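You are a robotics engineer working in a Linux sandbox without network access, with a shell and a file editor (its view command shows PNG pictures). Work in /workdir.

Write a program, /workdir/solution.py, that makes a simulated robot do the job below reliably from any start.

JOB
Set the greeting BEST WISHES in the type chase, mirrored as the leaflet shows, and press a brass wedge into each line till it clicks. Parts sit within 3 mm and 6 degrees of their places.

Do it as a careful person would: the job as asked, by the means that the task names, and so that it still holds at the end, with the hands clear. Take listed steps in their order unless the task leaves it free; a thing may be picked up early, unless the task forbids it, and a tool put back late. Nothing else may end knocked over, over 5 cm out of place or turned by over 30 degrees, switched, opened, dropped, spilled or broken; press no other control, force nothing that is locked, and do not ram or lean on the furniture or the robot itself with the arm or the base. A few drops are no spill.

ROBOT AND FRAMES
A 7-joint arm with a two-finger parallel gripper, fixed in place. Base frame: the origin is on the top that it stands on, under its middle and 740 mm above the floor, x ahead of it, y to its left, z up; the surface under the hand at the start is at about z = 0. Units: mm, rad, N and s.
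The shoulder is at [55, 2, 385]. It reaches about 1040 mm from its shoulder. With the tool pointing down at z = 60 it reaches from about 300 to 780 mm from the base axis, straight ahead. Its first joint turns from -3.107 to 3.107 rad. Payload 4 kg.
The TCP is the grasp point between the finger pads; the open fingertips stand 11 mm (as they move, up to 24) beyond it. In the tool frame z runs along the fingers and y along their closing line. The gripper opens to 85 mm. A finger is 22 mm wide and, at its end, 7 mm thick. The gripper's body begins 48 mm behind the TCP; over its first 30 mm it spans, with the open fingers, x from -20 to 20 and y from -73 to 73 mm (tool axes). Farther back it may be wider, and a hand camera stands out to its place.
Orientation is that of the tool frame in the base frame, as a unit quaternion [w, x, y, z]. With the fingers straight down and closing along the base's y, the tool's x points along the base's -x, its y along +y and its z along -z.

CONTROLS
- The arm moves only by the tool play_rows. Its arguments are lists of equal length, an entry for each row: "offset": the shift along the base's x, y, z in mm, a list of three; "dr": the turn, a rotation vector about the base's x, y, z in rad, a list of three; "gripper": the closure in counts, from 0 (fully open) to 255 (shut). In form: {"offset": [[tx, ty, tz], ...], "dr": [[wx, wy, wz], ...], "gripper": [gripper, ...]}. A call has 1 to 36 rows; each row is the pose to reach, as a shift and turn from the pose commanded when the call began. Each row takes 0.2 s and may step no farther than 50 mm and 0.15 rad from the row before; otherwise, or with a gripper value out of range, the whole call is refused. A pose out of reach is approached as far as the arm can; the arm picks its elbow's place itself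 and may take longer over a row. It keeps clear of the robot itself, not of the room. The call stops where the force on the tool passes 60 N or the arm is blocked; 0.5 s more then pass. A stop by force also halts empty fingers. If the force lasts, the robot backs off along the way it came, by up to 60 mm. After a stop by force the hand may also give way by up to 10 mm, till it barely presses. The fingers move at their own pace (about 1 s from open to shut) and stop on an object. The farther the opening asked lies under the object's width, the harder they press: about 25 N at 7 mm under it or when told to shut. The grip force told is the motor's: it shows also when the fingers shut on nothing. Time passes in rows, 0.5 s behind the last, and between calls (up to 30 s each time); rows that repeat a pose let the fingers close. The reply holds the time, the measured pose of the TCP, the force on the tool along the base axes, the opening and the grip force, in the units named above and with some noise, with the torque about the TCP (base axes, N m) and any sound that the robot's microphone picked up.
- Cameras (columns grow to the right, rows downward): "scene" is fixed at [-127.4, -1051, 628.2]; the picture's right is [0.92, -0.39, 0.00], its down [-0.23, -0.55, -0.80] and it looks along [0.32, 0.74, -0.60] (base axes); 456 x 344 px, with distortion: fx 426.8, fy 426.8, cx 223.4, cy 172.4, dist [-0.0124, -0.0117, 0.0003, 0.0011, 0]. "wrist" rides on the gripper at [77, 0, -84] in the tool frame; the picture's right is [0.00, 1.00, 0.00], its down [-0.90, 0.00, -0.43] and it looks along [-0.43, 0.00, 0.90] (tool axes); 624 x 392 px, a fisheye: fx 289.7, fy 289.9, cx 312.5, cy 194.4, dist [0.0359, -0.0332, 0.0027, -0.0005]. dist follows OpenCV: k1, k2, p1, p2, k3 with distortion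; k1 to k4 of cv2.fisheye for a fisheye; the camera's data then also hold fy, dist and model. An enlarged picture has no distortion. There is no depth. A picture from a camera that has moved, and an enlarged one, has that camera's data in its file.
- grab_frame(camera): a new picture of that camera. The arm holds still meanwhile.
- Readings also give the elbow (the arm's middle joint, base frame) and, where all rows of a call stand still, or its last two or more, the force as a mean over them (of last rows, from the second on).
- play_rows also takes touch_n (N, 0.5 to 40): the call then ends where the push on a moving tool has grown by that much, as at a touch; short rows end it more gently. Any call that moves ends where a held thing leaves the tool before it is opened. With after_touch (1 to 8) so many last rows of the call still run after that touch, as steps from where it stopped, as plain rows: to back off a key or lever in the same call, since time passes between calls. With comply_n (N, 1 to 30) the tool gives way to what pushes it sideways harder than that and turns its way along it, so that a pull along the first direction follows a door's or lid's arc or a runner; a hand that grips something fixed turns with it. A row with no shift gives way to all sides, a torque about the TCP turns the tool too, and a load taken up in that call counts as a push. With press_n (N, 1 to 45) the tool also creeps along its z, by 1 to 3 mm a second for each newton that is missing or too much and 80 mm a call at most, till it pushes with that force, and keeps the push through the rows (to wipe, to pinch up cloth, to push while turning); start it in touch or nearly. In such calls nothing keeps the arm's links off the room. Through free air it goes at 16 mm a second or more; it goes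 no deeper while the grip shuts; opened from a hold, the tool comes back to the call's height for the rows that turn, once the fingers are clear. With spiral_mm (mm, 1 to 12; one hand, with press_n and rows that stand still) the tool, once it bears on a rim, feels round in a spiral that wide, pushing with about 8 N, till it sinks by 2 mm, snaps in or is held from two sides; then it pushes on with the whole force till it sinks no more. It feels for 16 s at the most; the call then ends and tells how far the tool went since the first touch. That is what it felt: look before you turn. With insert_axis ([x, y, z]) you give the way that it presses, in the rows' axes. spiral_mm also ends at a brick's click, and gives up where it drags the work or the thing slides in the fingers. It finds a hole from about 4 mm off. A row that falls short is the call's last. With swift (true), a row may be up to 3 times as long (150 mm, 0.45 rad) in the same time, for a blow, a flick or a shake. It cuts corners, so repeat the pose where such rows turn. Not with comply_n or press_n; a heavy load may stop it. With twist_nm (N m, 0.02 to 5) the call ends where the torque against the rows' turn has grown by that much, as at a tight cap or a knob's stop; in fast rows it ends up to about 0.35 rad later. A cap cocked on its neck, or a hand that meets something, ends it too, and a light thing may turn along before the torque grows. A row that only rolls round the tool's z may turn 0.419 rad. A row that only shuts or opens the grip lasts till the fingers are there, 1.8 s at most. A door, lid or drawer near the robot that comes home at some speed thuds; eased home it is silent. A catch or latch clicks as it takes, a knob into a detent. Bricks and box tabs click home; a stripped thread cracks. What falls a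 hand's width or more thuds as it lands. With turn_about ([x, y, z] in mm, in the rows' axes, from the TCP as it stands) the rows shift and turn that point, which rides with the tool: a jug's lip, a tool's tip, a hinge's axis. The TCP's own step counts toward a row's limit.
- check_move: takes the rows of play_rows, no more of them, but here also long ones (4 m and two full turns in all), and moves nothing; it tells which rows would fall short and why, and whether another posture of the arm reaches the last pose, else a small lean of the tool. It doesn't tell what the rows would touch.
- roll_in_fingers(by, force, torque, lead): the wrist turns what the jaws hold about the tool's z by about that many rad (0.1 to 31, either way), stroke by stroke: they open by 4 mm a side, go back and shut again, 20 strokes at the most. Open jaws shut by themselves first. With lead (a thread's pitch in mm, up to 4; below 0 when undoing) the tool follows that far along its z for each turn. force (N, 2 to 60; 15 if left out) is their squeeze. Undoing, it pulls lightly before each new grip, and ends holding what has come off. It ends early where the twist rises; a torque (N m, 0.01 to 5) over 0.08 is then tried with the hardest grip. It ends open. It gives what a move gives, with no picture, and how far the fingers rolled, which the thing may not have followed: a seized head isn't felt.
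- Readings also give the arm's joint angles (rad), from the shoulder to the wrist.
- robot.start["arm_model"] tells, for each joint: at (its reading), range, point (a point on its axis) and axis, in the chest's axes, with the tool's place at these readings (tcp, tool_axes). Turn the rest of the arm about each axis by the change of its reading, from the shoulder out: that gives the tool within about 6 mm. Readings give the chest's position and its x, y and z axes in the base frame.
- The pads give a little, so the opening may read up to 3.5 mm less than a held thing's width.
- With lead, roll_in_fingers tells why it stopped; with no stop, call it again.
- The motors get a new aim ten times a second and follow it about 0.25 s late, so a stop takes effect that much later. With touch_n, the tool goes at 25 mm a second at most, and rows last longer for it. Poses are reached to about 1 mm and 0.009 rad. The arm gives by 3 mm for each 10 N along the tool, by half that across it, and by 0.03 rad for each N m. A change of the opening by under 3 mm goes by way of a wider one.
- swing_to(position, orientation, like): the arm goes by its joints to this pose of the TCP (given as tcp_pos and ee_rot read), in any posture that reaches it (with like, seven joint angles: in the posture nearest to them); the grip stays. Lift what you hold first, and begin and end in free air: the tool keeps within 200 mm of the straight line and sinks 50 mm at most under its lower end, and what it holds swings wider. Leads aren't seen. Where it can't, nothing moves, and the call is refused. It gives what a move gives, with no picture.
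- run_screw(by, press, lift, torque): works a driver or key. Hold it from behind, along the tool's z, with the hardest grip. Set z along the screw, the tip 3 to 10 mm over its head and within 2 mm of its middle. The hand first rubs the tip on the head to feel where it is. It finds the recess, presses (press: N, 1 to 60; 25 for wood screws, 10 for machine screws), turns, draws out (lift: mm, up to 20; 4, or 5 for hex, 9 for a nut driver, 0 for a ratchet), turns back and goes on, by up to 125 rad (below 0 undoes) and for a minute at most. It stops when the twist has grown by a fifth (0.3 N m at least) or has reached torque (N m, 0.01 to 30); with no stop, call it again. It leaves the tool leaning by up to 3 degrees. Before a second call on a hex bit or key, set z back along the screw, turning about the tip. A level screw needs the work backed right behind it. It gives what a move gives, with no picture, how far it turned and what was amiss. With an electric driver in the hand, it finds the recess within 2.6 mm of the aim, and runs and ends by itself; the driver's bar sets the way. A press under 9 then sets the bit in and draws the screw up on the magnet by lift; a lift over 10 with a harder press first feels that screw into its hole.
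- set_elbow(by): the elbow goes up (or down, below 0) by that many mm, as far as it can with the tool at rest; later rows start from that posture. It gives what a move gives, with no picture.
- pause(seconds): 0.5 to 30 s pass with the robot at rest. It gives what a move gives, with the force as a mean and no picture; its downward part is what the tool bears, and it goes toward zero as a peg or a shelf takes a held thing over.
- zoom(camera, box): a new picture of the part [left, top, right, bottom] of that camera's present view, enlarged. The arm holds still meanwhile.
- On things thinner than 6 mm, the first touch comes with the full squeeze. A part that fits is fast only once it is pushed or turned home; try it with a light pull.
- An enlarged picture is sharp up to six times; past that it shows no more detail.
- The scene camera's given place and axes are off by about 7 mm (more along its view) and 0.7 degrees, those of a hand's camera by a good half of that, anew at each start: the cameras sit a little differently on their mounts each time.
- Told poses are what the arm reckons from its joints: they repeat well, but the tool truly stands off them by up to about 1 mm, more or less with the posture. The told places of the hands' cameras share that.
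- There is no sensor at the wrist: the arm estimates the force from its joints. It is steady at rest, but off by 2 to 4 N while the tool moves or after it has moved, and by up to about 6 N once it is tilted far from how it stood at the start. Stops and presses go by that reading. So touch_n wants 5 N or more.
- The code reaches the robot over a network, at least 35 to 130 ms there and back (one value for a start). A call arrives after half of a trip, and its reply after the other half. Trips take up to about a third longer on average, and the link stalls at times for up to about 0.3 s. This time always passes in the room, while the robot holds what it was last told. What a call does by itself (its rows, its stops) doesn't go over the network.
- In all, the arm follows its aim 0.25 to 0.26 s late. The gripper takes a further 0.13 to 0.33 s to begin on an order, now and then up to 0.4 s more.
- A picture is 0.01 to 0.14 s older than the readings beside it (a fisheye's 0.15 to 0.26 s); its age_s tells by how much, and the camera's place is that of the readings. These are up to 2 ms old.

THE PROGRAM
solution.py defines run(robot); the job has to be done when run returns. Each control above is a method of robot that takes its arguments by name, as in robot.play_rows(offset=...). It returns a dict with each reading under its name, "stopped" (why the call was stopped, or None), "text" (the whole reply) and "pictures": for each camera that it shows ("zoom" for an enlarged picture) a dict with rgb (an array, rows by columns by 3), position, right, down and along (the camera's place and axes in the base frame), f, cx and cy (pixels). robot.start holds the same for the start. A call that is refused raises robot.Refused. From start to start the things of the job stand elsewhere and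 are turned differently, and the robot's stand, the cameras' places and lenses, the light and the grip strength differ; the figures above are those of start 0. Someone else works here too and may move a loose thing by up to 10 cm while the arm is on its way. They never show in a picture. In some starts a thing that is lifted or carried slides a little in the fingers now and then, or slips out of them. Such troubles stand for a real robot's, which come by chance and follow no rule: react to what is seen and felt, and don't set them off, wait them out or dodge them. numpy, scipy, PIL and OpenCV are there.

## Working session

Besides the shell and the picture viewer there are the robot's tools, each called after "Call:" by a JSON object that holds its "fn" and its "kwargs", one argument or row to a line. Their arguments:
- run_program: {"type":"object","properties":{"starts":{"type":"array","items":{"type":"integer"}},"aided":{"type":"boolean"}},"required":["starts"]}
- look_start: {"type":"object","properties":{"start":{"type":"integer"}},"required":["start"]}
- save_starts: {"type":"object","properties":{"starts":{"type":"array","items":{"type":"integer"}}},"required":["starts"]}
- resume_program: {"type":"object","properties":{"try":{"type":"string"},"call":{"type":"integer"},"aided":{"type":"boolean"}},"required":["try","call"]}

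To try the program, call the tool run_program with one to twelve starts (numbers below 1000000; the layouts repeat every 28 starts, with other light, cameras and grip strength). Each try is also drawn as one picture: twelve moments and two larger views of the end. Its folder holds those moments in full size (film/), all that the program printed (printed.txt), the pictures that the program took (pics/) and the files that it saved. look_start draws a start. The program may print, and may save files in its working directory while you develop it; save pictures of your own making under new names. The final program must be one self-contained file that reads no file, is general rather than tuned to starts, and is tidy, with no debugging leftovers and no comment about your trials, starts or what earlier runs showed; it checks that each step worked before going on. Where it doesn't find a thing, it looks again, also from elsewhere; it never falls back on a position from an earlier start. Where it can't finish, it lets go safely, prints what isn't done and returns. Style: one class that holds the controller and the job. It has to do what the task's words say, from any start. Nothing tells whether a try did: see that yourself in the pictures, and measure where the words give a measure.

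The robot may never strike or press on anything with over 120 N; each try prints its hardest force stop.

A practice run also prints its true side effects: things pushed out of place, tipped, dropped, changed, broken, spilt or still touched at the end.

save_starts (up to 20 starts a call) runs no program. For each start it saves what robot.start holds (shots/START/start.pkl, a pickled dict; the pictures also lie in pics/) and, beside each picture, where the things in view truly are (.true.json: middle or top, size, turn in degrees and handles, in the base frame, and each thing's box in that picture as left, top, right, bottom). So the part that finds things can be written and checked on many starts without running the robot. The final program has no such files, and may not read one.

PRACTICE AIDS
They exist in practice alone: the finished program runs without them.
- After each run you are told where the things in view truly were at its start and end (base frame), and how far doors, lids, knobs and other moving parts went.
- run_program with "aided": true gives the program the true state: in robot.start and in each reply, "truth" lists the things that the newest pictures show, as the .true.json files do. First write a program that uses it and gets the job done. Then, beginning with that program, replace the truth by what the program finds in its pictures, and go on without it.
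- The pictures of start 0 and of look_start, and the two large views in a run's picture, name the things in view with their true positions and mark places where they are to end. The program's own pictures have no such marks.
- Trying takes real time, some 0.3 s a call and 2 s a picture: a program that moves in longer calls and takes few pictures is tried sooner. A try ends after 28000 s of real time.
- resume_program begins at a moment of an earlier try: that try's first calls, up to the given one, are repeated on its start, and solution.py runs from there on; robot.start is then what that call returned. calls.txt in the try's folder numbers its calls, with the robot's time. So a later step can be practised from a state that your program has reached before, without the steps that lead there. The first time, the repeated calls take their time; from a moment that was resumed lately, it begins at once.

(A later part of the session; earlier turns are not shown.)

```bash
cd /workdir; cat src/c_helpers.py; cut -c1-200 src/b_glyphs.py | head -60
```

```text
UP = np.array([0.0, 0.0, 1.0])


def frame(place=(0, 0, 0), turn=(0, 0, 0)):
    """The pose with this place and this rotation vector."""
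    pose = np.eye(4)
    pose[:3, :3] = cv2.Rodrigues(np.array(turn, float))[0]
    pose[:3, 3] = place
    return pose


def moved(pose, shift, turn=(0, 0, 0)):
    """The pose shifted along the base axes and turned about its own origin."""
    result = frame(pose[:3, 3] + shift, turn)
    result[:3, :3] = result[:3, :3] @ pose[:3, :3]
    return result


def difference(goal, pose):
    """The shift and the rotation vector that take the pose to the goal."""
    turn = Rotation.from_matrix(goal[:3, :3] @ pose[:3, :3].T).as_rotvec()
    return np.r_[goal[:3, 3] - pose[:3, 3], turn]


def to_base(pose, points):
    return np.asarray(points, float) @ pose[:3, :3].T + pose[:3, 3]


def to_local(pose, points):
    return (np.asarray(points, float) - pose[:3, 3]) @ pose[:3, :3]


def tool_poses(states):
    """Poses for rows of x, y, z, yaw, tilt, roll; a tilt points the fingers to the camera's side."""
    states = np.atleast_2d(states)
    poses = np.tile(np.eye(4), (len(states), 1, 1))
    angles = states[:, 3:] * (1, -1, 1) + (0, 0, np.pi)
    poses[:, :3, :3] = Rotation.from_euler("ZYX", angles).as_matrix()
    poses[:, :3, 3] = states[:, :3]
    return poses


def tool_state(pose):
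    yaw, pitch, roll = Rotation.from_matrix(pose[:3, :3]).as_euler("ZYX")
    return np.r_[pose[:3, 3], yaw, -pitch, wrap(roll - np.pi)]


def wrap(angle):
    return (angle + np.pi) % (2 * np.pi) - np.pi


def heading(vectors):
    return np.arctan2(vectors[..., 1], vectors[..., 0])


def level(angles):
    """Level unit vectors with these headings."""
    return np.stack([np.cos(angles), np.sin(angles), np.zeros_like(angles)], -1)


def length(vectors):
    return np.sqrt((np.asarray(vectors) ** 2).sum(-1))


def unit(vectors):
    return vectors / np.maximum(length(vectors), 1e-9)[..., None]


def grid(*axes):
    """All combinations of the values, one in each row."""
    return np.array(list(itertools.product(*axes)), float)


def box_distance(points, low, high):
    """Signed distance of the points from a box along the axes."""
    over = np.maximum(np.subtract(low, points), np.subtract(points, high))
    return length(np.maximum(over, 0)) + np.minimum(over.max(-1), 0)


def fingertip(opening):
    """How far the fingertips stand beyond the TCP."""
    return np.sqrt(57.0 ** 2 - (opening / 2 - 5.6) ** 2) - 32.6


def corners(kind):
    """The corners of a part, with its relief."""
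    half = WIDTHS[kind] / 2
    if kind == "wedge":
        return np.vstack([grid((-half, half), (-DEPTH / 2, DEPTH / 2), (TAPER_HEIGHT, BODY)),
                          grid((TAPER_INSET - half, half - TAPER_INSET),
                               (-DEPTH / 2, DEPTH / 2), (0,))])
    return np.vstack([grid((-half, half), (-DEPTH / 2, DEPTH / 2), (0, BODY)),
                      grid((2 - half, half - 2), (-9.5, 9.5), (BODY + RELIEF,))])


def middle(part):
    return to_base(part.pose, (0, 0, BODY / 2))


def sample(image, pixels):
    """The image's values at these (column, row) places."""
    pixels = np.asarray(pixels, np.float32)
    table = pixels.reshape(-1, pixels.shape[-2], 2)
    values = cv2.remap(image, table, None, cv2.INTER_LINEAR, borderMode=cv2.BORDER_REPLICATE)
    return values.reshape(pixels.shape[:-1] + image.shape[2:])


def disc(radius):
    size = 2 * int(round(radius)) + 1
    return cv2.getStructuringElement(cv2.MORPH_ELLIPSE, (size, size))


def grow(mask, radius):
    """The mask widened by so many cells, or narrowed if that is below 0."""
    change = cv2.dilate if radius > 0 else cv2.erode
    return change(mask.astype(np.uint8), disc(abs(radius))).astype(bool)


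def hull_mask(shape, pixels):
    mask = np.zeros(shape[:2], np.uint8)
    hull = cv2.convexHull(np.round(np.clip(pixels, -2e4, 2e4)).astype(np.int32))
    return cv2.fillConvexPoly(mask, hull, 1).astype(bool)


def edge(start, end, colour, spacing):
    """Rows of place, direction and colour weights along an edge that has its inside to the left."""
    start, end = np.array(start, float), np.array(end, float)
    count = max(2, int(length(end - start) / spacing))
    inset = min(0.3, 1.0 / length(end - start))
    places = start + np.linspace(inset, 1 - inset, count)[:, None] * (end - start)
    return np.hstack([places, np.tile(np.r_[unit(end - start), colour], (count, 1))])


def loop(polygon, height, colour, spacing):
    """The edges of a level polygon that runs anticlockwise."""
    points = [(x, y, height) for x, y in polygon]
    return np.vstack([edge(a, b, colour, spacing) for a, b in zip(points, points[1:] + points[:1])])


def rectangle(half_x, half_y, y=0.0):
    return (-half_x, y - half_y), (half_x, y - half_y), (half_x, y + half_y), (-half_x, y + half_y)


class Setback(Exception):
    """A step did not work; the controller looks again and tries anew."""

# Outlines of the raised faces as seen from above: x,y in tenths of a mm, "|" before a hole.
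OUTLINES = {
    "flower": "0,96 -12,90 -19,79 -23,63 -21,37 -44,51 -59,56 -73,55 -84,48 -85,36 -77,22 -64,10 "
              "-46,0 -62,-9 -74,-18 -83,-30 -86,-43 -80,-52 -73,-55 -62,-56 -48,-53 -23,-39 "
              "-23,-63 -19,-78 -10,-92 1,-96 13,-89 21,-73 23,-55 21,-35 38,-48 62,-56 78,-54 "
              "85,-47 85,-35 76,-21 67,-13 46,0 66,11 78,22 85,34 86,44 79,53 68,56 61,56 47,52 "
              "23,39 23,63 19,80 11,91 | -1,13 7,11 13,1 10,-7 1,-12 -7,-10 -13,-2 -10,8",
    "B": "-55,83 -62,76 -66,68 -68,45 -66,34 -52,7 -71,-8 -80,-29 -79,-54 -71,-72 -64,-80 -52,-88 "
         "-23,-96 56,-96 79,-93 80,-80 62,-75 60,-73 60,58 61,74 65,77 80,82 80,94 -17,96 -38,92 "
         "| -23,-10 -9,-7 10,-9 13,-11 16,-23 15,-67 11,-73 -14,-75 -24,-71 -29,-64 -35,-48 "
         "-34,-27 -30,-16 | -16,68 1,70 10,70 13,67 16,48 13,20 -6,18 -11,20 -18,26 -22,36 -22,56 "
         "-19,65",
    "E": "-61,96 -63,88 -64,50 -61,46 -50,47 -45,68 -41,70 -16,72 -7,75 9,70 11,35 8,21 4,16 "
         "-22,16 -25,18 -30,35 -41,34 -44,-24 -41,-29 -29,-27 -23,-14 -7,-12 7,-14 10,-18 11,-59 "
         "5,-73 -20,-74 -50,-72 -52,-68 -59,-39 -70,-39 -73,-50 -71,-94 -65,-96 -23,-96 63,-95 "
         "72,-93 73,-80 54,-73 53,-46 54,69 57,76 72,84 72,96",
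    "S": "-51,90 -53,84 -53,46 -51,43 -38,43 -24,69 -5,76 10,74 20,70 27,60 28,51 19,38 -38,14 "
         "-49,7 -60,-8 -66,-26 -65,-53 -59,-68 -51,-79 -36,-89 -10,-95 21,-96 62,-86 66,-76 "
         "65,-38 62,-32 49,-35 43,-60 38,-66 26,-72 12,-77 -6,-76 -20,-70 -26,-62 -28,-49 -24,-36 "
         "-11,-25 40,-4 56,12 63,28 64,55 57,73 42,87 19,95 -18,96",
    "T": "-86,95 -88,90 -88,43 -86,37 -76,36 -72,39 -66,72 -38,73 -29,72 -25,60 -26,-72 -28,-75 "
         "-48,-81 -52,-87 -51,-96 50,-97 52,-88 50,-83 42,-78 26,-74 25,-71 25,73 45,74 61,72 "
         "65,67 66,58 72,39 75,36 86,36 88,44 87,93 81,95 -58,97",
    "W": "131,94 125,96 51,94 49,90 51,81 66,74 46,15 41,4 37,2 21,22 -3,78 -8,81 -22,80 -28,71 "
         "-47,21 -58,2 -76,30 -83,57 -84,70 -81,76 -71,80 -70,93 -110,96 -129,95 -131,91 -130,82 "
         "-117,77 -112,67 -64,-94 -50,-96 -43,-94 -13,-26 -8,-16 2,-6 10,-22 38,-93 47,-96 57,-95 "
         "68,-70 115,70 118,75 130,81",
    "I": "42,95 -39,95 -45,93 -44,80 -27,71 -24,64 -24,-73 -27,-76 -44,-81 -45,-92 -42,-95 42,-95 "
         "45,-92 44,-80 24,-74 23,-51 23,53 27,68 44,83",
    "H": "-97,96 -97,83 -81,78 -78,72 -77,-20 -78,-72 -81,-76 -98,-81 -97,-95 -61,-96 -12,-94 "
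         "-11,-80 -31,-72 -31,-15 -26,-10 6,-7 28,-9 31,-12 32,-22 30,-74 12,-80 11,-91 13,-94 "
         "75,-96 97,-94 97,-81 77,-73 76,9 77,78 96,83 98,86 96,96 13,96 12,83 28,78 31,75 31,19 "
         "25,15 -8,14 -29,16 -33,22 -31,76 -29,78 -13,82 -11,86 -13,96",
    "R": "-49,81 -59,70 -64,58 -65,30 -58,8 -42,-14 -43,-24 -74,-75 -93,-82 -92,-95 -60,-96 "
         "-36,-94 3,-30 13,-20 16,-28 18,-29 19,-37 23,-46 23,-68 21,-74 6,-81 6,-90 8,-94 90,-94 "
         "90,-81 75,-76 73,-72 72,75 91,81 93,85 92,94 84,96 -3,96 -33,90 | 5,75 12,74 18,69 "
         "24,50 24,21 19,5 6,4 -7,9 -16,17 -20,28 -21,48 -18,60 -11,70",
}
```

```bash
cd /workdir; cat src/d_arm.py
```

```text
class Typesetter:
    """The arm's controller, what it knows of the table, and the job."""

    def __init__(self, robot):
        self.robot = robot
        self.reading = robot.start
        self.grip = 0
        self.sounds = []

        model = robot.start["arm_model"]
        chest = np.array(robot.start["chest position"])
        self.joint_zero = np.array(model["at"])
        self.joint_range = np.array(model["range"])
        self.joint_axes = unit(np.array(model["axis"]))
        self.joint_points = np.array(model["point"]) + chest
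        self.tool_zero = frame(model["tcp"] + chest)
        self.tool_zero[:3, :3] = Rotation.from_matrix(np.array(model["tool_axes"]).T).as_matrix()
        self.shoulder = np.r_[self.joint_points[0, :2], self.joint_points[1, 2]]
        chain = np.vstack([self.joint_points[1::2], self.tool_zero[:3, 3]])
        self.upper_arm, self.forearm, self.hand = length(np.diff(chain, axis=0))

        self.lens = robot.start["pictures"]["wrist"]
        self.mount = np.linalg.inv(self.tool()) @ self.camera_frame(self.lens)
        self.mount_error = np.zeros(6)
        self.balance = np.ones(3, np.float32)
        self.polygons = {kind: [np.array([pair.split(",") for pair in ring.split()], float) / 10
                                for ring in text.split("|")] for kind, text in OUTLINES.items()}
        self.stencils = self.make_stencils()

        self.leaflet = None
        self.leaflet_margin = 35.0
        self.chase = None
        self.parts = []
        self.held = None
        cells = grid(range(MAP_SHAPE[0]), range(MAP_SHAPE[1]))
        self.cells = np.c_[MAP_CORNER + MAP_CELL * cells, np.zeros(len(cells))]
        self.plain = np.zeros(MAP_SHAPE, np.float32)
        self.ground = np.full(MAP_SHAPE, TRAY_RIM)
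        self.slots = []
        for y, kinds in LINES:
            ends = LINE_END - np.cumsum([WIDTHS[kind] for kind in kinds])
            self.slots += [Record(kind=kind, x=end + WIDTHS[kind] / 2, y=y, first=index == 0,
                                  seat=None, clicked=False)
                           for index, (kind, end) in enumerate(zip(kinds, ends))]

    # ---- The arm's geometry

    def tool(self):
        w, x, y, z = self.reading["ee_rot"]
        return frame(self.reading["tcp_pos"], Rotation.from_quat([x, y, z, w]).as_rotvec())

    def opening(self):
        return self.reading["grip_width"]

    def forward(self, joints):
        """The tool's pose, the elbow's place and the Jacobian at these joint angles."""
        link, axes, points = np.eye(4), [], []
        for axis, point, angle in zip(self.joint_axes, self.joint_points, joints - self.joint_zero):
            axes.append(link[:3, :3] @ axis)
            points.append(to_base(link, point))
            link = link @ frame(point, axis * angle) @ frame(-point)
        pose = link @ self.tool_zero
        jacobian = np.hstack([np.cross(axes, pose[:3, 3] - points), axes]).T
        return pose, points[3], jacobian

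    def follow(self, poses):
        """The elbow's way as the arm follows the poses with least joint motion, if it can."""
        joints, elbows = np.array(self.reading["joint angles"]), []
        low = np.minimum(self.joint_range[:, 0] + 0.02, joints - 0.01)
        high = np.maximum(self.joint_range[:, 1] - 0.02, joints + 0.01)
        for goal in poses:
            for share in (0.34, 0.5, 1.0, 1.0):
                pose, elbow, jacobian = self.forward(joints)
                error = difference(goal, pose)
                joints = joints + share * np.linalg.pinv(jacobian) @ error
            if length(error[:3]) > 3 or np.any(joints < low) or np.any(joints > high):
                return None
            elbows.append(elbow)
        return np.array(elbows)

    def posture(self, poses):
        """For each pose the elbow's highest place, and how awkward it is (inf: out of reach)."""
        wrists = poses[:, :3, 3] - self.hand * poses[:, :3, 2]
        reach = length(wrists - self.shoulder)
        out = unit(wrists - self.shoulder)
        along = (self.upper_arm ** 2 - self.forearm ** 2 + reach ** 2) / (2 * reach)
        rise = np.sqrt(np.maximum(self.upper_arm ** 2 - along ** 2, 0))
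        elbows = self.shoulder + out * along[:, None] + unit(UP - out * out[:, 2:]) * rise[:, None]
        bend = np.arccos(np.clip((unit(wrists - elbows) * poses[:, :3, 2]).sum(1), -1, 1))
        twist = abs(wrap(heading(poses[:, :3, 1]) + np.pi / 2 - heading(out)))
        strain = (np.maximum(reach - 700, 0) / 25 + np.maximum(300 - reach, 0) / 40
                  + 2 * np.maximum(0.35 - bend, 0) + 0.1 * twist + 3 * np.maximum(twist - 2.7, 0))
        within = (reach > 255) & (reach < self.upper_arm + self.forearm - 8) & (bend < 1.95)
        return elbows, np.where(within, strain, np.inf)

    # ---- Room around the hand

    @staticmethod
    def hand_balls(opening):
        """Balls (x, y, z, radius) in the tool frame that fill the hand; points for the fingers."""
        tip, inner = fingertip(opening), opening / 2
        pad = grid(np.linspace(-FINGER_HALF, FINGER_HALF, 7), (inner, inner + 7),
                   tip - np.array([0, 5, 10, 17, 26, 36]), (0,))
        back = grid(np.linspace(-8, 8, 5), (inner + 13.5,), tip - np.array([6, 12, 20, 32]), (0,))
        links = [(0, inner + 17, tip - 50, 15), (0, inner / 2 + 34, tip / 2 - 60, 17)]
        finger = np.vstack([pad, back, links])
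        return np.vstack([finger, finger * (1, -1, 1, 1), HAND_BALLS])

    def leaflet_distance(self, points):
        local = to_local(self.leaflet, points)
        face = local[..., 2] * np.sin(LEAN) - local[..., 1] * np.cos(LEAN)
        section = np.maximum(face, local[..., 2] - SHEET[1] * np.cos(LEAN))
        beside = abs(local[..., 0]) - SHEET[0] / 2
        outside = np.hypot(np.maximum(section, 0), np.maximum(beside, 0))
        return outside + np.minimum(np.maximum(section, beside), 0)

    def room_distance(self, points):
        """Distance from the leaflet and the wall, less the doubt about where they are."""
        wall = WALL - to_local(self.leaflet, points)[..., 1]
        return np.minimum(self.leaflet_distance(points), wall) - self.leaflet_margin

    @staticmethod
    def stand_distance(points):
        return np.min([box_distance(points, low, high) for low, high in STAND], axis=0) - 3

    @staticmethod
    def cell(points):
        index = np.round((np.asarray(points)[..., :2] - MAP_CORNER) / MAP_CELL).astype(int)
        return tuple(np.clip(index[..., axis], 0, MAP_SHAPE[axis] - 1) for axis in (0, 1))

    def set_parts(self):
        return [Record(kind=slot.kind, pose=self.chase @ slot.seat)
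                for slot in self.slots if slot.seat is not None]

    def low_boxes(self, ignore=None):
        """Pose, low corner and high corner of the chase and of every part."""
        boxes = []
        if self.chase is not None:
            half = np.r_[CHASE_HALF, 0]
            boxes.append((self.chase, -half, half + CHASE_TOP * UP))
        for part in self.parts + self.set_parts():
            if part is not ignore:
                points = corners(part.kind) if part.kind else part.extent
                boxes.append((part.pose, points.min(0), points.max(0)))
        return boxes

    def clearance(self, poses, opening, ignore=None, load=None, elbows=None):
        """For each pose the least gap between the arm, with a load's corners, and other things."""
        balls = self.hand_balls(opening)
        if load is not None:
            balls = np.vstack([balls, np.c_[load, np.zeros(len(load))]])
        points = np.einsum("nij,mj->nmi", poses[:, :3, :3], balls[:, :3]) + poses[:, None, :3, 3]
        radii = np.broadcast_to(balls[:, 3], points.shape[:2])
        gaps = np.minimum(self.room_distance(points), points[..., 2] - self.ground[self.cell(points)])
        inward = length(points[..., :2]) < 380
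        gaps[inward] = np.minimum(gaps[inward], self.stand_distance(points[inward]))
        low = points[..., 2] - radii < 55
        if low.any():
            near, least = points[low], gaps[low]
            for pose, bottom, top in self.low_boxes(ignore):
                if box_distance(pose[:3, 3], near.min(0), near.max(0)) < length(top - bottom) + 25:
                    least = np.minimum(least, box_distance(to_local(pose, near), bottom, top))
            gaps[low] = least
        elbows = self.posture(poses)[0] if elbows is None else elbows
        wrists = poses[:, :3, 3] - self.hand * poses[:, :3, 2]
        arm = wrists[:, None] + np.linspace(0, 1, 8)[:, None] * (elbows - wrists)[:, None]
        return np.minimum((gaps - radii).min(1), self.room_distance(arm).min(1) - 52)

    def load(self):
        """The held part's corners in the tool frame."""
        return None if self.held is None else to_base(self.held.grip, corners(self.held.kind))

    # ---- Moving

    def note(self, reply):
        self.reading = reply
        if reply.get("heard"):
            self.sounds.append(str(reply["heard"]))

    def play(self, poses, touch=None):
        """Goes through the poses, one a row. Tells whether nothing stopped the arm on the way."""
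        poses, origin = list(poses), self.tool()
        options = {"touch_n": touch} if touch else {}
        while poses:
            rows = np.array([difference(pose, origin) for pose in poses[:36]])
            rows = rows[np.maximum.accumulate(length(rows[:, 3:])) < 2.6]
            self.note(self.robot.play_rows(offset=rows[:, :3].tolist(), dr=rows[:, 3:].tolist(),
                                           gripper=[self.grip] * len(rows), **options))
            if self.reading["stopped"] or "out of reach" in self.reading["text"]:
                return False
            origin, poses = poses[len(rows) - 1], poses[len(rows):]
        return True

    def straight(self, goal, step):
        """Poses on the straight way from the tool to the goal."""
        start = self.tool()
        way = difference(goal, start)
        count = int(max(length(way[:3]) / step, length(way[3:]) / 0.1)) + 1
        return [moved(start, *np.split(way * (row + 1) / count, 2)) for row in range(count)]

    def glide(self, goal, step=25.0, touch=None, rest=0):
        return self.play(self.straight(goal, step) + [goal] * rest, touch)

    def settle(self, goal):
        """Takes out what is left of the way to a goal that has nearly been reached."""
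        for _ in range(3):
            error = difference(goal, self.tool())
            if length(error[:3]) < 0.35 and length(error[3:]) < 0.01:
                break
            self.play([goal])

    def set_opening(self, opening):
        counts = int(np.clip(round(3 * (FULL_OPENING - opening)), 0, 255))
        if counts != self.grip:
            self.grip = counts
            self.play([self.tool()])

    def routes(self, start, goal):
        """Lists of tool states from the start to the goal, the shortest first."""
        bearings = heading(np.array([start[:3], goal[:3]]) - self.shoulder)
        twist = self.reading["joint angles"][6]
        turn = wrap(goal[3] - start[3])
        found = []
        for winding in (turn, turn - np.copysign(2 * np.pi, turn)):
            end = np.r_[goal[:3], start[3] + winding, goal[4:]]
            overwound = abs(twist + winding - wrap(bearings[1] - bearings[0])) > 3.3
            for height in (CARRY_HEIGHT, 140, 220, 340):
                first, last = start.copy(), end.copy()
                first[2], last[2] = max(start[2], height), max(end[2], height)
                stops = [[]]
                for radius, share, part, tilt in grid((340, 430, 540), (0, 0.5, 1), (0, 0.5, 1), (0, 1)):
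                    stop = first + part * (last - first)
                    bearing = bearings[0] + share * wrap(bearings[1] - bearings[0])
                    stop[:2] = (self.shoulder + radius * level(bearing))[:2]
                    stop[4] *= tilt
                    stops.append([stop])
                for stop in stops:
                    states = np.array([start, first, *stop, last, end])
                    legs = np.diff(states, axis=0)
                    rows = np.maximum(length(legs[:, :3]) / 45, length(legs[:, 3:]) / 0.14).sum()
                    found.append((rows + 2 * len(stop) + 60 * overwound, states))
        return [states for _, states in sorted(found, key=lambda entry: entry[0])]

    def plan(self, goal):
        """Poses, one a row, of a clear way to the goal that the joints can follow."""
        start, load, opening = self.tool(), self.load(), self.opening()
        ends = self.clearance(np.array([start, goal]), opening, load=load)
        margin = min(4.0, ends.min() - 1)
        step, tried = (45.0 if load is None else 32.0), 0
        for states in self.routes(tool_state(start), tool_state(goal)):
            rows = []
            for begin, end in zip(states, states[1:]):
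                size = max(length((end - begin)[:3]) / step, length((end - begin)[3:]) / 0.14)
                if size > 0.02:
                    rows += list(np.linspace(begin, end, int(size) + 2)[1:]) + [end]
            poses = tool_poses(rows + [states[-1]])
            if np.isinf(self.posture(poses[2:])[1]).any():
                continue
            between = tool_poses((np.array([states[0]] + rows) + (rows + [states[-1]])) / 2)
            if self.clearance(np.vstack([poses, between]), opening, load=load).min() < margin:
                continue
            elbows = self.follow(poses)
            if elbows is not None and self.clearance(poses, opening, None, load, elbows).min() >= margin:
                return poses
            tried += 1
            if tried > 25:
                break
        return None

    def raise_elbow(self):
        """The elbow drifts sideways as the tool turns; this brings it back up."""
        highest = self.posture(self.tool()[None])[0][0]
        if length(highest - self.reading["elbow"]) > 110 and highest[2] > self.reading["elbow"][2] + 8:
            self.note(self.robot.set_elbow(by=300))

    def unwind(self):
        """Goes to the open space over the table and takes the plainest posture there."""
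        bearing = heading(to_base(self.leaflet, (0, -330, 0)) - self.shoulder)
        state = np.r_[(self.shoulder + 420 * level(bearing))[:2], 380, bearing, 0, 0]
        poses = self.plan(tool_poses(np.r_[state[:3], tool_state(self.tool())[3], 0, 0])[0])
        if poses is None or not self.play(poses):
            return
        x, y, z, w = Rotation.from_matrix(tool_poses(state)[0, :3, :3]).as_quat().tolist()
        try:
            self.note(self.robot.swing_to(position=state[:3].tolist(), orientation=[w, x, y, z],
                                          like=[float(bearing), 0.3, 0, 1.6, 0, 1.2, 0]))
        except self.robot.Refused:
            pass

    def travel(self, goal):
        """Goes to the goal by a clear way, with the held part if there is one."""
        self.raise_elbow()
        poses = self.plan(goal)
        if poses is None:
            self.unwind()
            poses = self.plan(goal)
        if poses is None:
            raise Setback("no clear way")
        arrived = self.play(poses)
        self.check_hold()
        if not arrived:
            raise Setback("the arm stopped on its way")
```

```bash
cd /workdir; cat tmp/geo.py; echo ------; cat tmp/ba.py; echo ------; cat tmp/base.py; echo -----; cat tmp/lf.py; echo -----; cat tmp/g2.py; echo ----; cat tmp/mkglyph.py; echo ----; cat tmp/mont.py
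```

```text
import pickle,cv2,numpy as np
from scipy.spatial.transform import Rotation as Ro
def pose(o):
    q=o['ee_rot']; return np.array(o['tcp_pos']),Ro.from_quat(q[1:]+q[:1]).as_matrix()
def proj(p,P):
    v=np.asarray(P,float)-p['position']; z=v@p['along']
    return np.stack([p['cx']+p['f']*(v@p['right'])/z,p['cy']+p['f']*(v@p['down'])/z],-1)
def rect(p,o,a,b,ra,rb,s,grid=None):
    A,B=np.meshgrid(np.arange(ra[0],ra[1],1/s),np.arange(rb[0],rb[1],1/s))
    u=proj(p,np.array(o)+A[...,None]*a+B[...,None]*b).astype(np.float32)
    im=cv2.remap(p['rgb'],u[...,0],u[...,1],cv2.INTER_CUBIC)
    if grid:
        im=im.copy()
        for x in np.arange(np.ceil(ra[0]/grid)*grid,ra[1],grid):
            X=int(round((x-ra[0])*s)); im[::3,X]=(255,255,0); cv2.putText(im,str(int(x)),(X+1,10),0,0.33,(255,0,0),1)
        for y in np.arange(np.ceil(rb[0]/grid)*grid,rb[1],grid):
            Y=int(round((y-rb[0])*s)); im[Y,::3]=(255,255,0); cv2.putText(im,str(int(y)),(0,Y-1),0,0.33,(255,0,0),1)
    return im
def pic(e): return list(e[1]['pictures'].values())[0]
------
from geo import *
from scipy.optimize import least_squares
from scipy.ndimage import map_coordinates
import sys
def cproj(p,P,cal):
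    A=np.array([p['right'],p['down'],p['along']]).T
    U,_,V=np.linalg.svd(A); A=U@V
    v=((P-p['position'])@A-cal[:3])@Ro.from_rotvec(cal[3:6]).as_matrix()
    x=v[:,:2]/v[:,2:]; x=x*(1+cal[6]+cal[7]*(x**2).sum(1,keepdims=True))
    return x*p['f']+[p['cx'],p['cy']]
def rz(a): return Ro.from_rotvec([0,0,a]).as_matrix()
def find(img,u,n,rng):
    s=np.arange(-rng-1,rng+1.01,0.5); t=np.stack([-n[:,1],n[:,0]],1)
    prof=0
    for k in (-1.5,0,1.5):
        X=u[:,None]+n[:,None]*s[None,:,None]+t[:,None]*k
        prof=prof+np.stack([map_coordinates(img[...,c],[X[...,1],X[...,0]],order=1,mode='nearest') for c in range(3)],-1)/3
    g=np.linalg.norm(prof[:,2:]-prof[:,:-2],axis=-1); s=s[1:-1]
    i=np.clip(g.argmax(1),1,len(s)-2); r=np.arange(len(u)); a,b,c=g[r,i-1],g[r,i],g[r,i+1]
    ok=(b>=a)&(b>=c)&(b>2.5)&(u.min(1)>6)&(u.max(1)<617)
    d=s[i]+0.25*(a-c)/np.minimum(a-2*b+c,-1e-6)
    return d,ok,b
def loop(pts): return [(pts[i],pts[(i+1)%len(pts)]) for i in range(len(pts))]
def samples(segs,ns):
    P=[];T=[];I=[]
    for k,((a,b),n) in enumerate(zip(segs,ns)):
        a=np.array(a,float);b=np.array(b,float); t=np.linspace(.12,.88,n)[:,None]; P.append(a+(b-a)*t); T.append(np.tile((b-a)/np.linalg.norm(b-a),(n,1))); I+= [k]*n
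    return np.vstack(P),np.vstack(T),np.array(I)
if __name__=='__main__':
    L=pickle.load(open('/workdir/runs/007_start23/log.pkl','rb'))
    V=[pic(e) for e in L[6:14]]; IM=[cv2.GaussianBlur(p['rgb'].astype(np.float32),(0,0),0.8) for p in V]
    g0=dict(hx=84.5,hy=55,h=19,tx0=-79,tx1=-68,ty=22,th=6.5,px=30,py0=-40.5,py1=-51.5,z0=0)
    names=list(g0)
    def model(g):
        g=dict(zip(names,g)); h=g['h']
        S=loop([(-g['hx'],-g['hy'],h),(g['hx'],-g['hy'],h),(g['hx'],g['hy'],h),(-g['hx'],g['hy'],h)]); n=[30,20,30,20]
        S+=loop([(-g['hx'],-g['hy'],g['z0']),(g['hx'],-g['hy'],g['z0']),(g['hx'],g['hy'],g['z0']),(-g['hx'],g['hy'],g['z0'])]); n+=[30,20,30,20]
        for s in (1,-1): S+=loop([(g['tx0'],s*g['ty']-g['th'],h),(g['tx1'],s*g['ty'],h),(g['tx0'],s*g['ty']+g['th'],h)]); n+=[5]*3
        S+=loop([(-g['px'],g['py0'],h),(g['px'],g['py0'],h),(g['px'],g['py1'],h),(-g['px'],g['py1'],h)]); n+=[15,4,15,4]
        return samples(S,n)
    x=np.r_[np.zeros(6),-0.03,0,267,-269,np.radians(-177),list(g0.values())]
    for rng in (12,8,5,3,2,2):
        P,T,I=model(x[11:]); R=rz(x[10]); W=P@R.T+[x[8],x[9],0]; obs=[]
        for p,im in zip(V,IM):
            u=cproj(p,W,x[:8]); t=cproj(p,W+T@R.T,x[:8])-u; t/=np.linalg.norm(t,axis=1,keepdims=True); n=np.stack([-t[:,1],t[:,0]],1)
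            d,ok,b=find(im,u,n,rng)
            c=R.T@(p['position']-[x[8],x[9],0]); vis=[c[1]<-75,c[0]>105,c[1]>75,c[0]<-105]; hid=[c[1]>-55,c[0]<84,c[1]<55,c[0]>-84]
            for k in range(4):
                if not vis[k] or rng>5: ok&=I!=4+k
                if not hid[k] and (rng>5 or not vis[k]): ok&=I!=k
            obs.append((u+n*d[:,None],n,ok))
        def res(x):
            P,T,I=model(x[11:]); W=P@rz(x[10]).T+[x[8],x[9],0]
            return np.concatenate([((cproj(p,W,x[:8])-m)*n).sum(1)[ok] for p,(m,n,ok) in zip(V,obs)]+[(x[11:]-list(g0.values()))*(0.3 if rng<5 else 30)])
        r=least_squares(res,x,loss='cauchy',f_scale=max(0.3,rng/6),x_scale='jac'); x=r.x
        print(rng,np.median(abs(r.fun)).round(3),len(r.fun),x[:3].round(2),np.degrees(x[3:6]).round(2),x[6:8].round(4),x[8:10].round(2),np.degrees(x[10]).round(2))
    print(dict(zip(names,x[11:].round(2).tolist())))
    k=0
    for m,n,ok in obs: print(np.median(abs(r.fun[k:k+ok.sum()])).round(2),end=' '); k+=ok.sum()
    np.save('cal23.npy',x)
------
import numpy as np, cv2, pickle, time
from scipy.spatial.transform import Rotation as Ro
def down(yaw,tilt=0):
    c,s=np.cos(yaw),np.sin(yaw)
    R=np.array([[c,s,0],[s,-c,0],[0,0,-1.]])
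    return R@Ro.from_rotvec([0,tilt,0]).as_matrix()
def quat(R):
    q=Ro.from_matrix(R).as_quat(); return [float(q[3]),*map(float,q[:3])]
class C:
    def __init__(s,r):
        s.r=r; s.sync(r.start); s.g=0; s.log=[]; s.o=r.start
    def sync(s,o):
        q=o['ee_rot']; s.p=np.array(o['tcp_pos']); s.R=Ro.from_quat(q[1:]+q[:1]).as_matrix()
    def show(s,n,o):
        s.o=o
        ex={k:v for k,v in o.items() if k not in ('text','time','tcp_pos','ee_rot','ft_force','wrist_torque','grip_width','grasp_force','joint angles','elbow','chest position','chest axes','pictures','truth') and not k.startswith('joints allow') and v is not None}
        print(n,o['time'],o['tcp_pos'],'F',o['ft_force'],'w',o['grip_width'],o['grasp_force'],'q',np.round(o['joint angles'],2).tolist(),ex or '')
    def swing(s,p,R,like):
        o=s.r.swing_to(position=list(map(float,p)),orientation=quat(R),like=list(map(float,like))); s.p=np.array(p,float); s.R=R; s.show('swing',o); return o
    def go(s,p=None,R=None,g=None,step=40,hold=1,**k):
        p=s.p if p is None else p
        R=s.R if R is None else R; g=s.g if g is None else g
        d=np.array(p,float)-s.p; w=Ro.from_matrix(R@s.R.T).as_rotvec()
        n=int(max(1,np.ceil(np.linalg.norm(d)/step),np.ceil(np.linalg.norm(w)/0.13)))
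        f=[min(1,(i+1)/n) for i in range(n+hold)]
        o=s.r.play_rows(offset=[(d*t).tolist() for t in f],dr=[(w*t).tolist() for t in f],gripper=[g]*len(f),**k)
        s.p=np.array(p,float); s.R=R; s.g=g
        s.show('go '+str(np.round(p,1).tolist()),o)
        if o['stopped'] or 'out of reach' in o['text']: s.sync(o)
        return o
    def shot(s,name,box=None,cam='wrist'):
        o=s.r.grab_frame(camera=cam) if box is None else s.r.zoom(camera=cam,box=box)
        s.log.append((name,o,s.o)); pickle.dump(s.log,open('log.pkl','wb')); return o
    def cam_at(s,target,dist,yaw,pitch=0):
        R=down(yaw,np.arcsin(0.43)+pitch)
        al=R@np.array([-0.43,0,0.903])
        return np.array(target)-al*dist-R@np.array([77,0,-84.]),R
def px(c,P,cam='wrist'):
    if cam=='wrist':
        v=c.R.T@(np.array(P,float)-c.p)-[77,0,-84]
        x=np.array([v[1],v@[-0.903,0,-0.43],v@[-0.43,0,0.903]])
        r=np.hypot(x[0],x[1]); th=np.arctan2(r,x[2]); k=[0.0359,-0.0332,0.0027,-0.0005]
        td=th*(1+k[0]*th**2+k[1]*th**4+k[2]*th**6+k[3]*th**8)
        return np.array([312.5,194.4])+289.7*td*x[:2]/max(r,1e-9), 289.7/np.linalg.norm(x)
    s=c.r.start['pictures']['scene']; v=np.array(P,float)-s['position']
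    z=v@s['along']; return np.array([s['cx']+s['f']*(v@s['right'])/z,s['cy']+s['f']*(v@s['down'])/z]), s['f']/z
def look(c,name,P,half,cam='wrist'):
    u,k=px(c,P,cam); h=half*k
    W,H=(624,392) if cam=='wrist' else (456,344)
    b=[int(max(0,u[0]-h)),int(max(0,u[1]-h)),int(min(W,u[0]+h)),int(min(H,u[1]+h))]
    try: return c.shot(name,b,cam)
    except Exception as e: print('no picture',name,b,e)
-----
import pickle,cv2,numpy as np,json,time
DARK=[[(-186,252),(-107,239),(-118,191),(-197,206)],[(-144,89),(-46,73),(-58,13),(-158,31)],[(50,82),(157,82),(157,13),(50,13)]]
GREY=[(-198,281,193,302),(-100,189,-20,236),(12,189,105,235),(135,189,206,232),(-203,102,-120,163),(-85,102,0,163),(35,99,103,164)]
def proj(p,P):
    v=P-p['position']; z=np.maximum(v@p['along'],1)
    return np.stack([p['cx']+p['f']*(v@p['right'])/z,p['cy']+p['f']*(v@p['down'])/z],-1)
def find(p):
    T=np.full((306,420),1,np.float32)
    for a,b,c,d in GREY: T[b:d,a+210:c+210]=0.55
    for q in DARK: cv2.fillConvexPoly(T,np.array(q)+[210,0],0.2)
    T=cv2.resize(T,(42,30),interpolation=cv2.INTER_AREA)
    g=cv2.GaussianBlur(p['rgb'][...,2].astype(np.float32),(0,0),1.3); best=(-1,)
    s=(np.arange(30)+.5)*10.2; u=np.arange(-1000,1001,10.)
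    for yaw in np.radians(np.arange(0,360,3.)):
        a=np.array([np.cos(yaw),np.sin(yaw),0]); b=np.array([-a[1],a[0],0]); up=b*.5+[0,0,.866]
        for d in np.arange(200,900,12.):
            if (p['position']-b*d)@(-b*.866+[0,0,.5])<100: continue
            U=proj(p,b*d+u[None,:,None]*a+s[:,None,None]*up).astype(np.float32)
            r=cv2.matchTemplate(cv2.remap(g,U[...,0],U[...,1],cv2.INTER_LINEAR,borderValue=float(g.mean())),T,cv2.TM_CCOEFF_NORMED)[0]
            k=r.argmax()
            if r[k]>best[0]: best=(r[k],b*d+a*(u[k]+205),yaw)
    return best
out={};A=[]
for s in range(28):
    d=pickle.load(open(f'/workdir/shots/{s}/start.pkl','rb')); t0=time.time(); sc,o,yaw=find(d['pictures']['scene'])
    T={}
    for c in('scene','wrist'):
        for t in json.load(open(f'/workdir/shots/{s}/pics/000_{c}.true.json'))['things']: T[(t['name'],tuple(t['centre']))]=t
    a=np.array([np.cos(yaw),np.sin(yaw),0]); b=np.array([-a[1],a[0],0])
    lt=[t for t in T.values() if 'leaflet' in t['name']]
    B=np.array([t['centre'] for t in T.values() if 'block' in t['name'] or 'wedge' in t['name']])-o; ch=[np.array(t['centre'])-o for t in T.values() if 'chase' in t['name']][0]
    A.append(np.c_[B@a,B@b]); out[s]=(o,yaw,list(T.values()))
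    print(s,round(float(sc),2),o[:2].round(),round(np.degrees(yaw)),'base',(-o@a).round(),(-o@b).round(),'chase',(ch@a).round(),(ch@b).round(),[(((t['centre']-o)@a).round().item(),((t['centre']-o)@b).round().item(),t['yaw']) for t in lt],round(time.time()-t0,1))
pickle.dump(out,open('/workdir/tmp/layouts.pkl','wb'))
A=np.vstack(A); print(A.min(0),A.max(0))
im=np.full((700,1200,3),255,np.uint8)
for p in A: cv2.circle(im,(int(600+p[0]),int(220-p[1])),3,(0,0,200),-1)
cv2.rectangle(im,(390,220),(810,67),(0,0,0),1); cv2.imwrite('/workdir/tmp/a.png',cv2.resize(im,None,fx=.7,fy=.7,interpolation=cv2.INTER_AREA))
-----
from ba import *
import json
out=pickle.load(open('glyphs.pkl','rb'))
# A from the tray picture is added later
res={}; ims=[]
for k in 'swbriehtf':
    im=min(out[k],key=lambda t:t[0])[1].astype(np.float32)
    ch=im[...,1] if k=='f' else im[...,0]-0.6*im[...,2]
    ch=cv2.GaussianBlur(ch,(0,0),0.7)
    w={'s':16,'w':29,'b':19,'r':21.5,'i':12,'e':17.5,'f':20,'h':22.5,'t':20.5}[k]
    inner=np.zeros(ch.shape,bool); inner[130-108:130+108,160-int(w*5-7):160+int(w*5-7)]=1
    lo,hi=np.percentile(ch[inner],[15,85]); thr=lo+0.36*(hi-lo)
    if k=='f': thr=lo+0.25*(hi-lo); ch2=np.log(im[...,1]/im[...,0]); ch=cv2.GaussianBlur(ch2,(0,0),0.7); lo,hi=np.percentile(ch[inner],[15,85]); thr=(lo+hi)/2
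    big=cv2.resize(np.where(inner,ch,hi),None,fx=4,fy=4,interpolation=cv2.INTER_LINEAR)
    cs,_=cv2.findContours((big<thr).astype(np.uint8),cv2.RETR_CCOMP,cv2.CHAIN_APPROX_NONE)
    polys=[]
    vis=im.astype(np.uint8).copy()
    for c in cs:
        if abs(cv2.contourArea(c))<1500: continue
        a=cv2.approxPolyDP(c,5.5,True)[:,0].astype(float); cv2.polylines(vis,[(a*4).astype(np.int32)],True,(255,255,0),1,cv2.LINE_AA,4)
        P=np.stack([(a[:,0]+.5)/40-16,13-(a[:,1]+.5)/40],1); polys.append(P)
    allp=np.vstack(polys); print(k,[len(p) for p in polys],allp.min(0).round(2),allp.max(0).round(2))
    res[k]=polys; ims.append(vis)
pickle.dump(res,open('polys.pkl','wb'))
ims.append(ims[0]*0)
top=np.vstack([np.hstack(ims[:5]),np.hstack(ims[5:])])
p=json.load(open('/workdir/runs/004_start1/pics/001_zoom.json')); p={k:np.array(v) for k,v in p.items()}; p['rgb']=cv2.imread('/workdir/runs/004_start1/pics/001_zoom.png')[...,::-1].copy()
U=np.array([[66,142],[223,407],[489,223]])/1.2-0.1
def cor(y):
    eu=np.array([np.cos(y[2]),np.sin(y[2]),0]); ev=np.array([-np.sin(y[2]),np.cos(y[2]),0]); up=ev*np.sin(y[3])+[0,0,np.cos(y[3])]; o=np.array([y[0],y[1],0])
    return np.array([o-210*eu+up*265/np.cos(y[3]),o-210*eu,o+210*eu]),o,eu,up
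r=least_squares(lambda y:(proj(p,cor(y)[0])-U).ravel(),[640,0,np.radians(-136),0.5]); print(r.x[:2],np.degrees(r.x[2:]),r.fun.round(1))
_,o,eu,up=cor(r.x); im=rect(p,o,eu,-up,(-230,230),(-320,20),1.6,20)
# stand
st=[]
for s in (0,11):
    d=pickle.load(open(f'/workdir/shots/{s}/start.pkl','rb')); q=d['pictures']['scene']; v=cv2.resize(q['rgb'],None,fx=2.5,fy=2.5,interpolation=cv2.INTER_CUBIC)
    for z,col in ((60,(255,0,0)),(90,(255,255,0))):
        c=proj(q,[[-150,-100,z],[120,-100,z],[120,100,z],[-150,100,z]]); cv2.polylines(v,[(c*2.5).astype(np.int32)],True,col,1)
    st.append(v[:544,:432])
cv2.imwrite('a.png',np.vstack([top,np.hstack([im]+st)])[...,::-1])
----
import pickle,numpy as np,textwrap,os
res=pickle.load(open('/workdir/tmp/polys.pkl','rb'))
if os.path.exists('/workdir/tmp/polyA.pkl'): res['a']=pickle.load(open('/workdir/tmp/polyA.pkl','rb'))
out=['# Outlines of the raised faces as seen from above: x,y in tenths of a mm, "|" before a hole.','OUTLINES = {']
for k in 'fbestwihra':
    if k not in res: continue
    allp=np.vstack(res[k]); c=(allp.min(0)+allp.max(0))/2
    s=' | '.join(' '.join('%d,%d'%tuple(np.round((v-c)*10)) for v in p) for p in res[k])
    name={'f':'flower'}.get(k,k.upper()); head=f'    "{name}": '
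    lines=textwrap.wrap(s,100-len(head)-4,break_on_hyphens=False)
    for i,l in enumerate(lines):
        out.append((head if i==0 else ' '*len(head))+'"'+l+('",' if i==len(lines)-1 else ' "'))
out.append('}')
open('/workdir/src/b_glyphs.py','w').write('\n'.join(out)+'\n')
----
import sys,cv2,numpy as np
# usage: mont.py out cols scale files...
out,cols,sc=sys.argv[1],int(sys.argv[2]),float(sys.argv[3])
ims=[cv2.imread(f) for f in sys.argv[4:]]
ims=[cv2.resize(i,None,fx=sc,fy=sc,interpolation=cv2.INTER_CUBIC if sc>1 else cv2.INTER_AREA) for i in ims]
H=max(i.shape[0] for i in ims);W=max(i.shape[1] for i in ims)
rows=(len(ims)+cols-1)//cols
M=np.zeros((rows*H,cols*W,3),np.uint8)
for k,i in enumerate(ims):
    M[k//cols*H:k//cols*H+i.shape[0],k%cols*W:k%cols*W+i.shape[1]]=i
cv2.imwrite(out,M)
```

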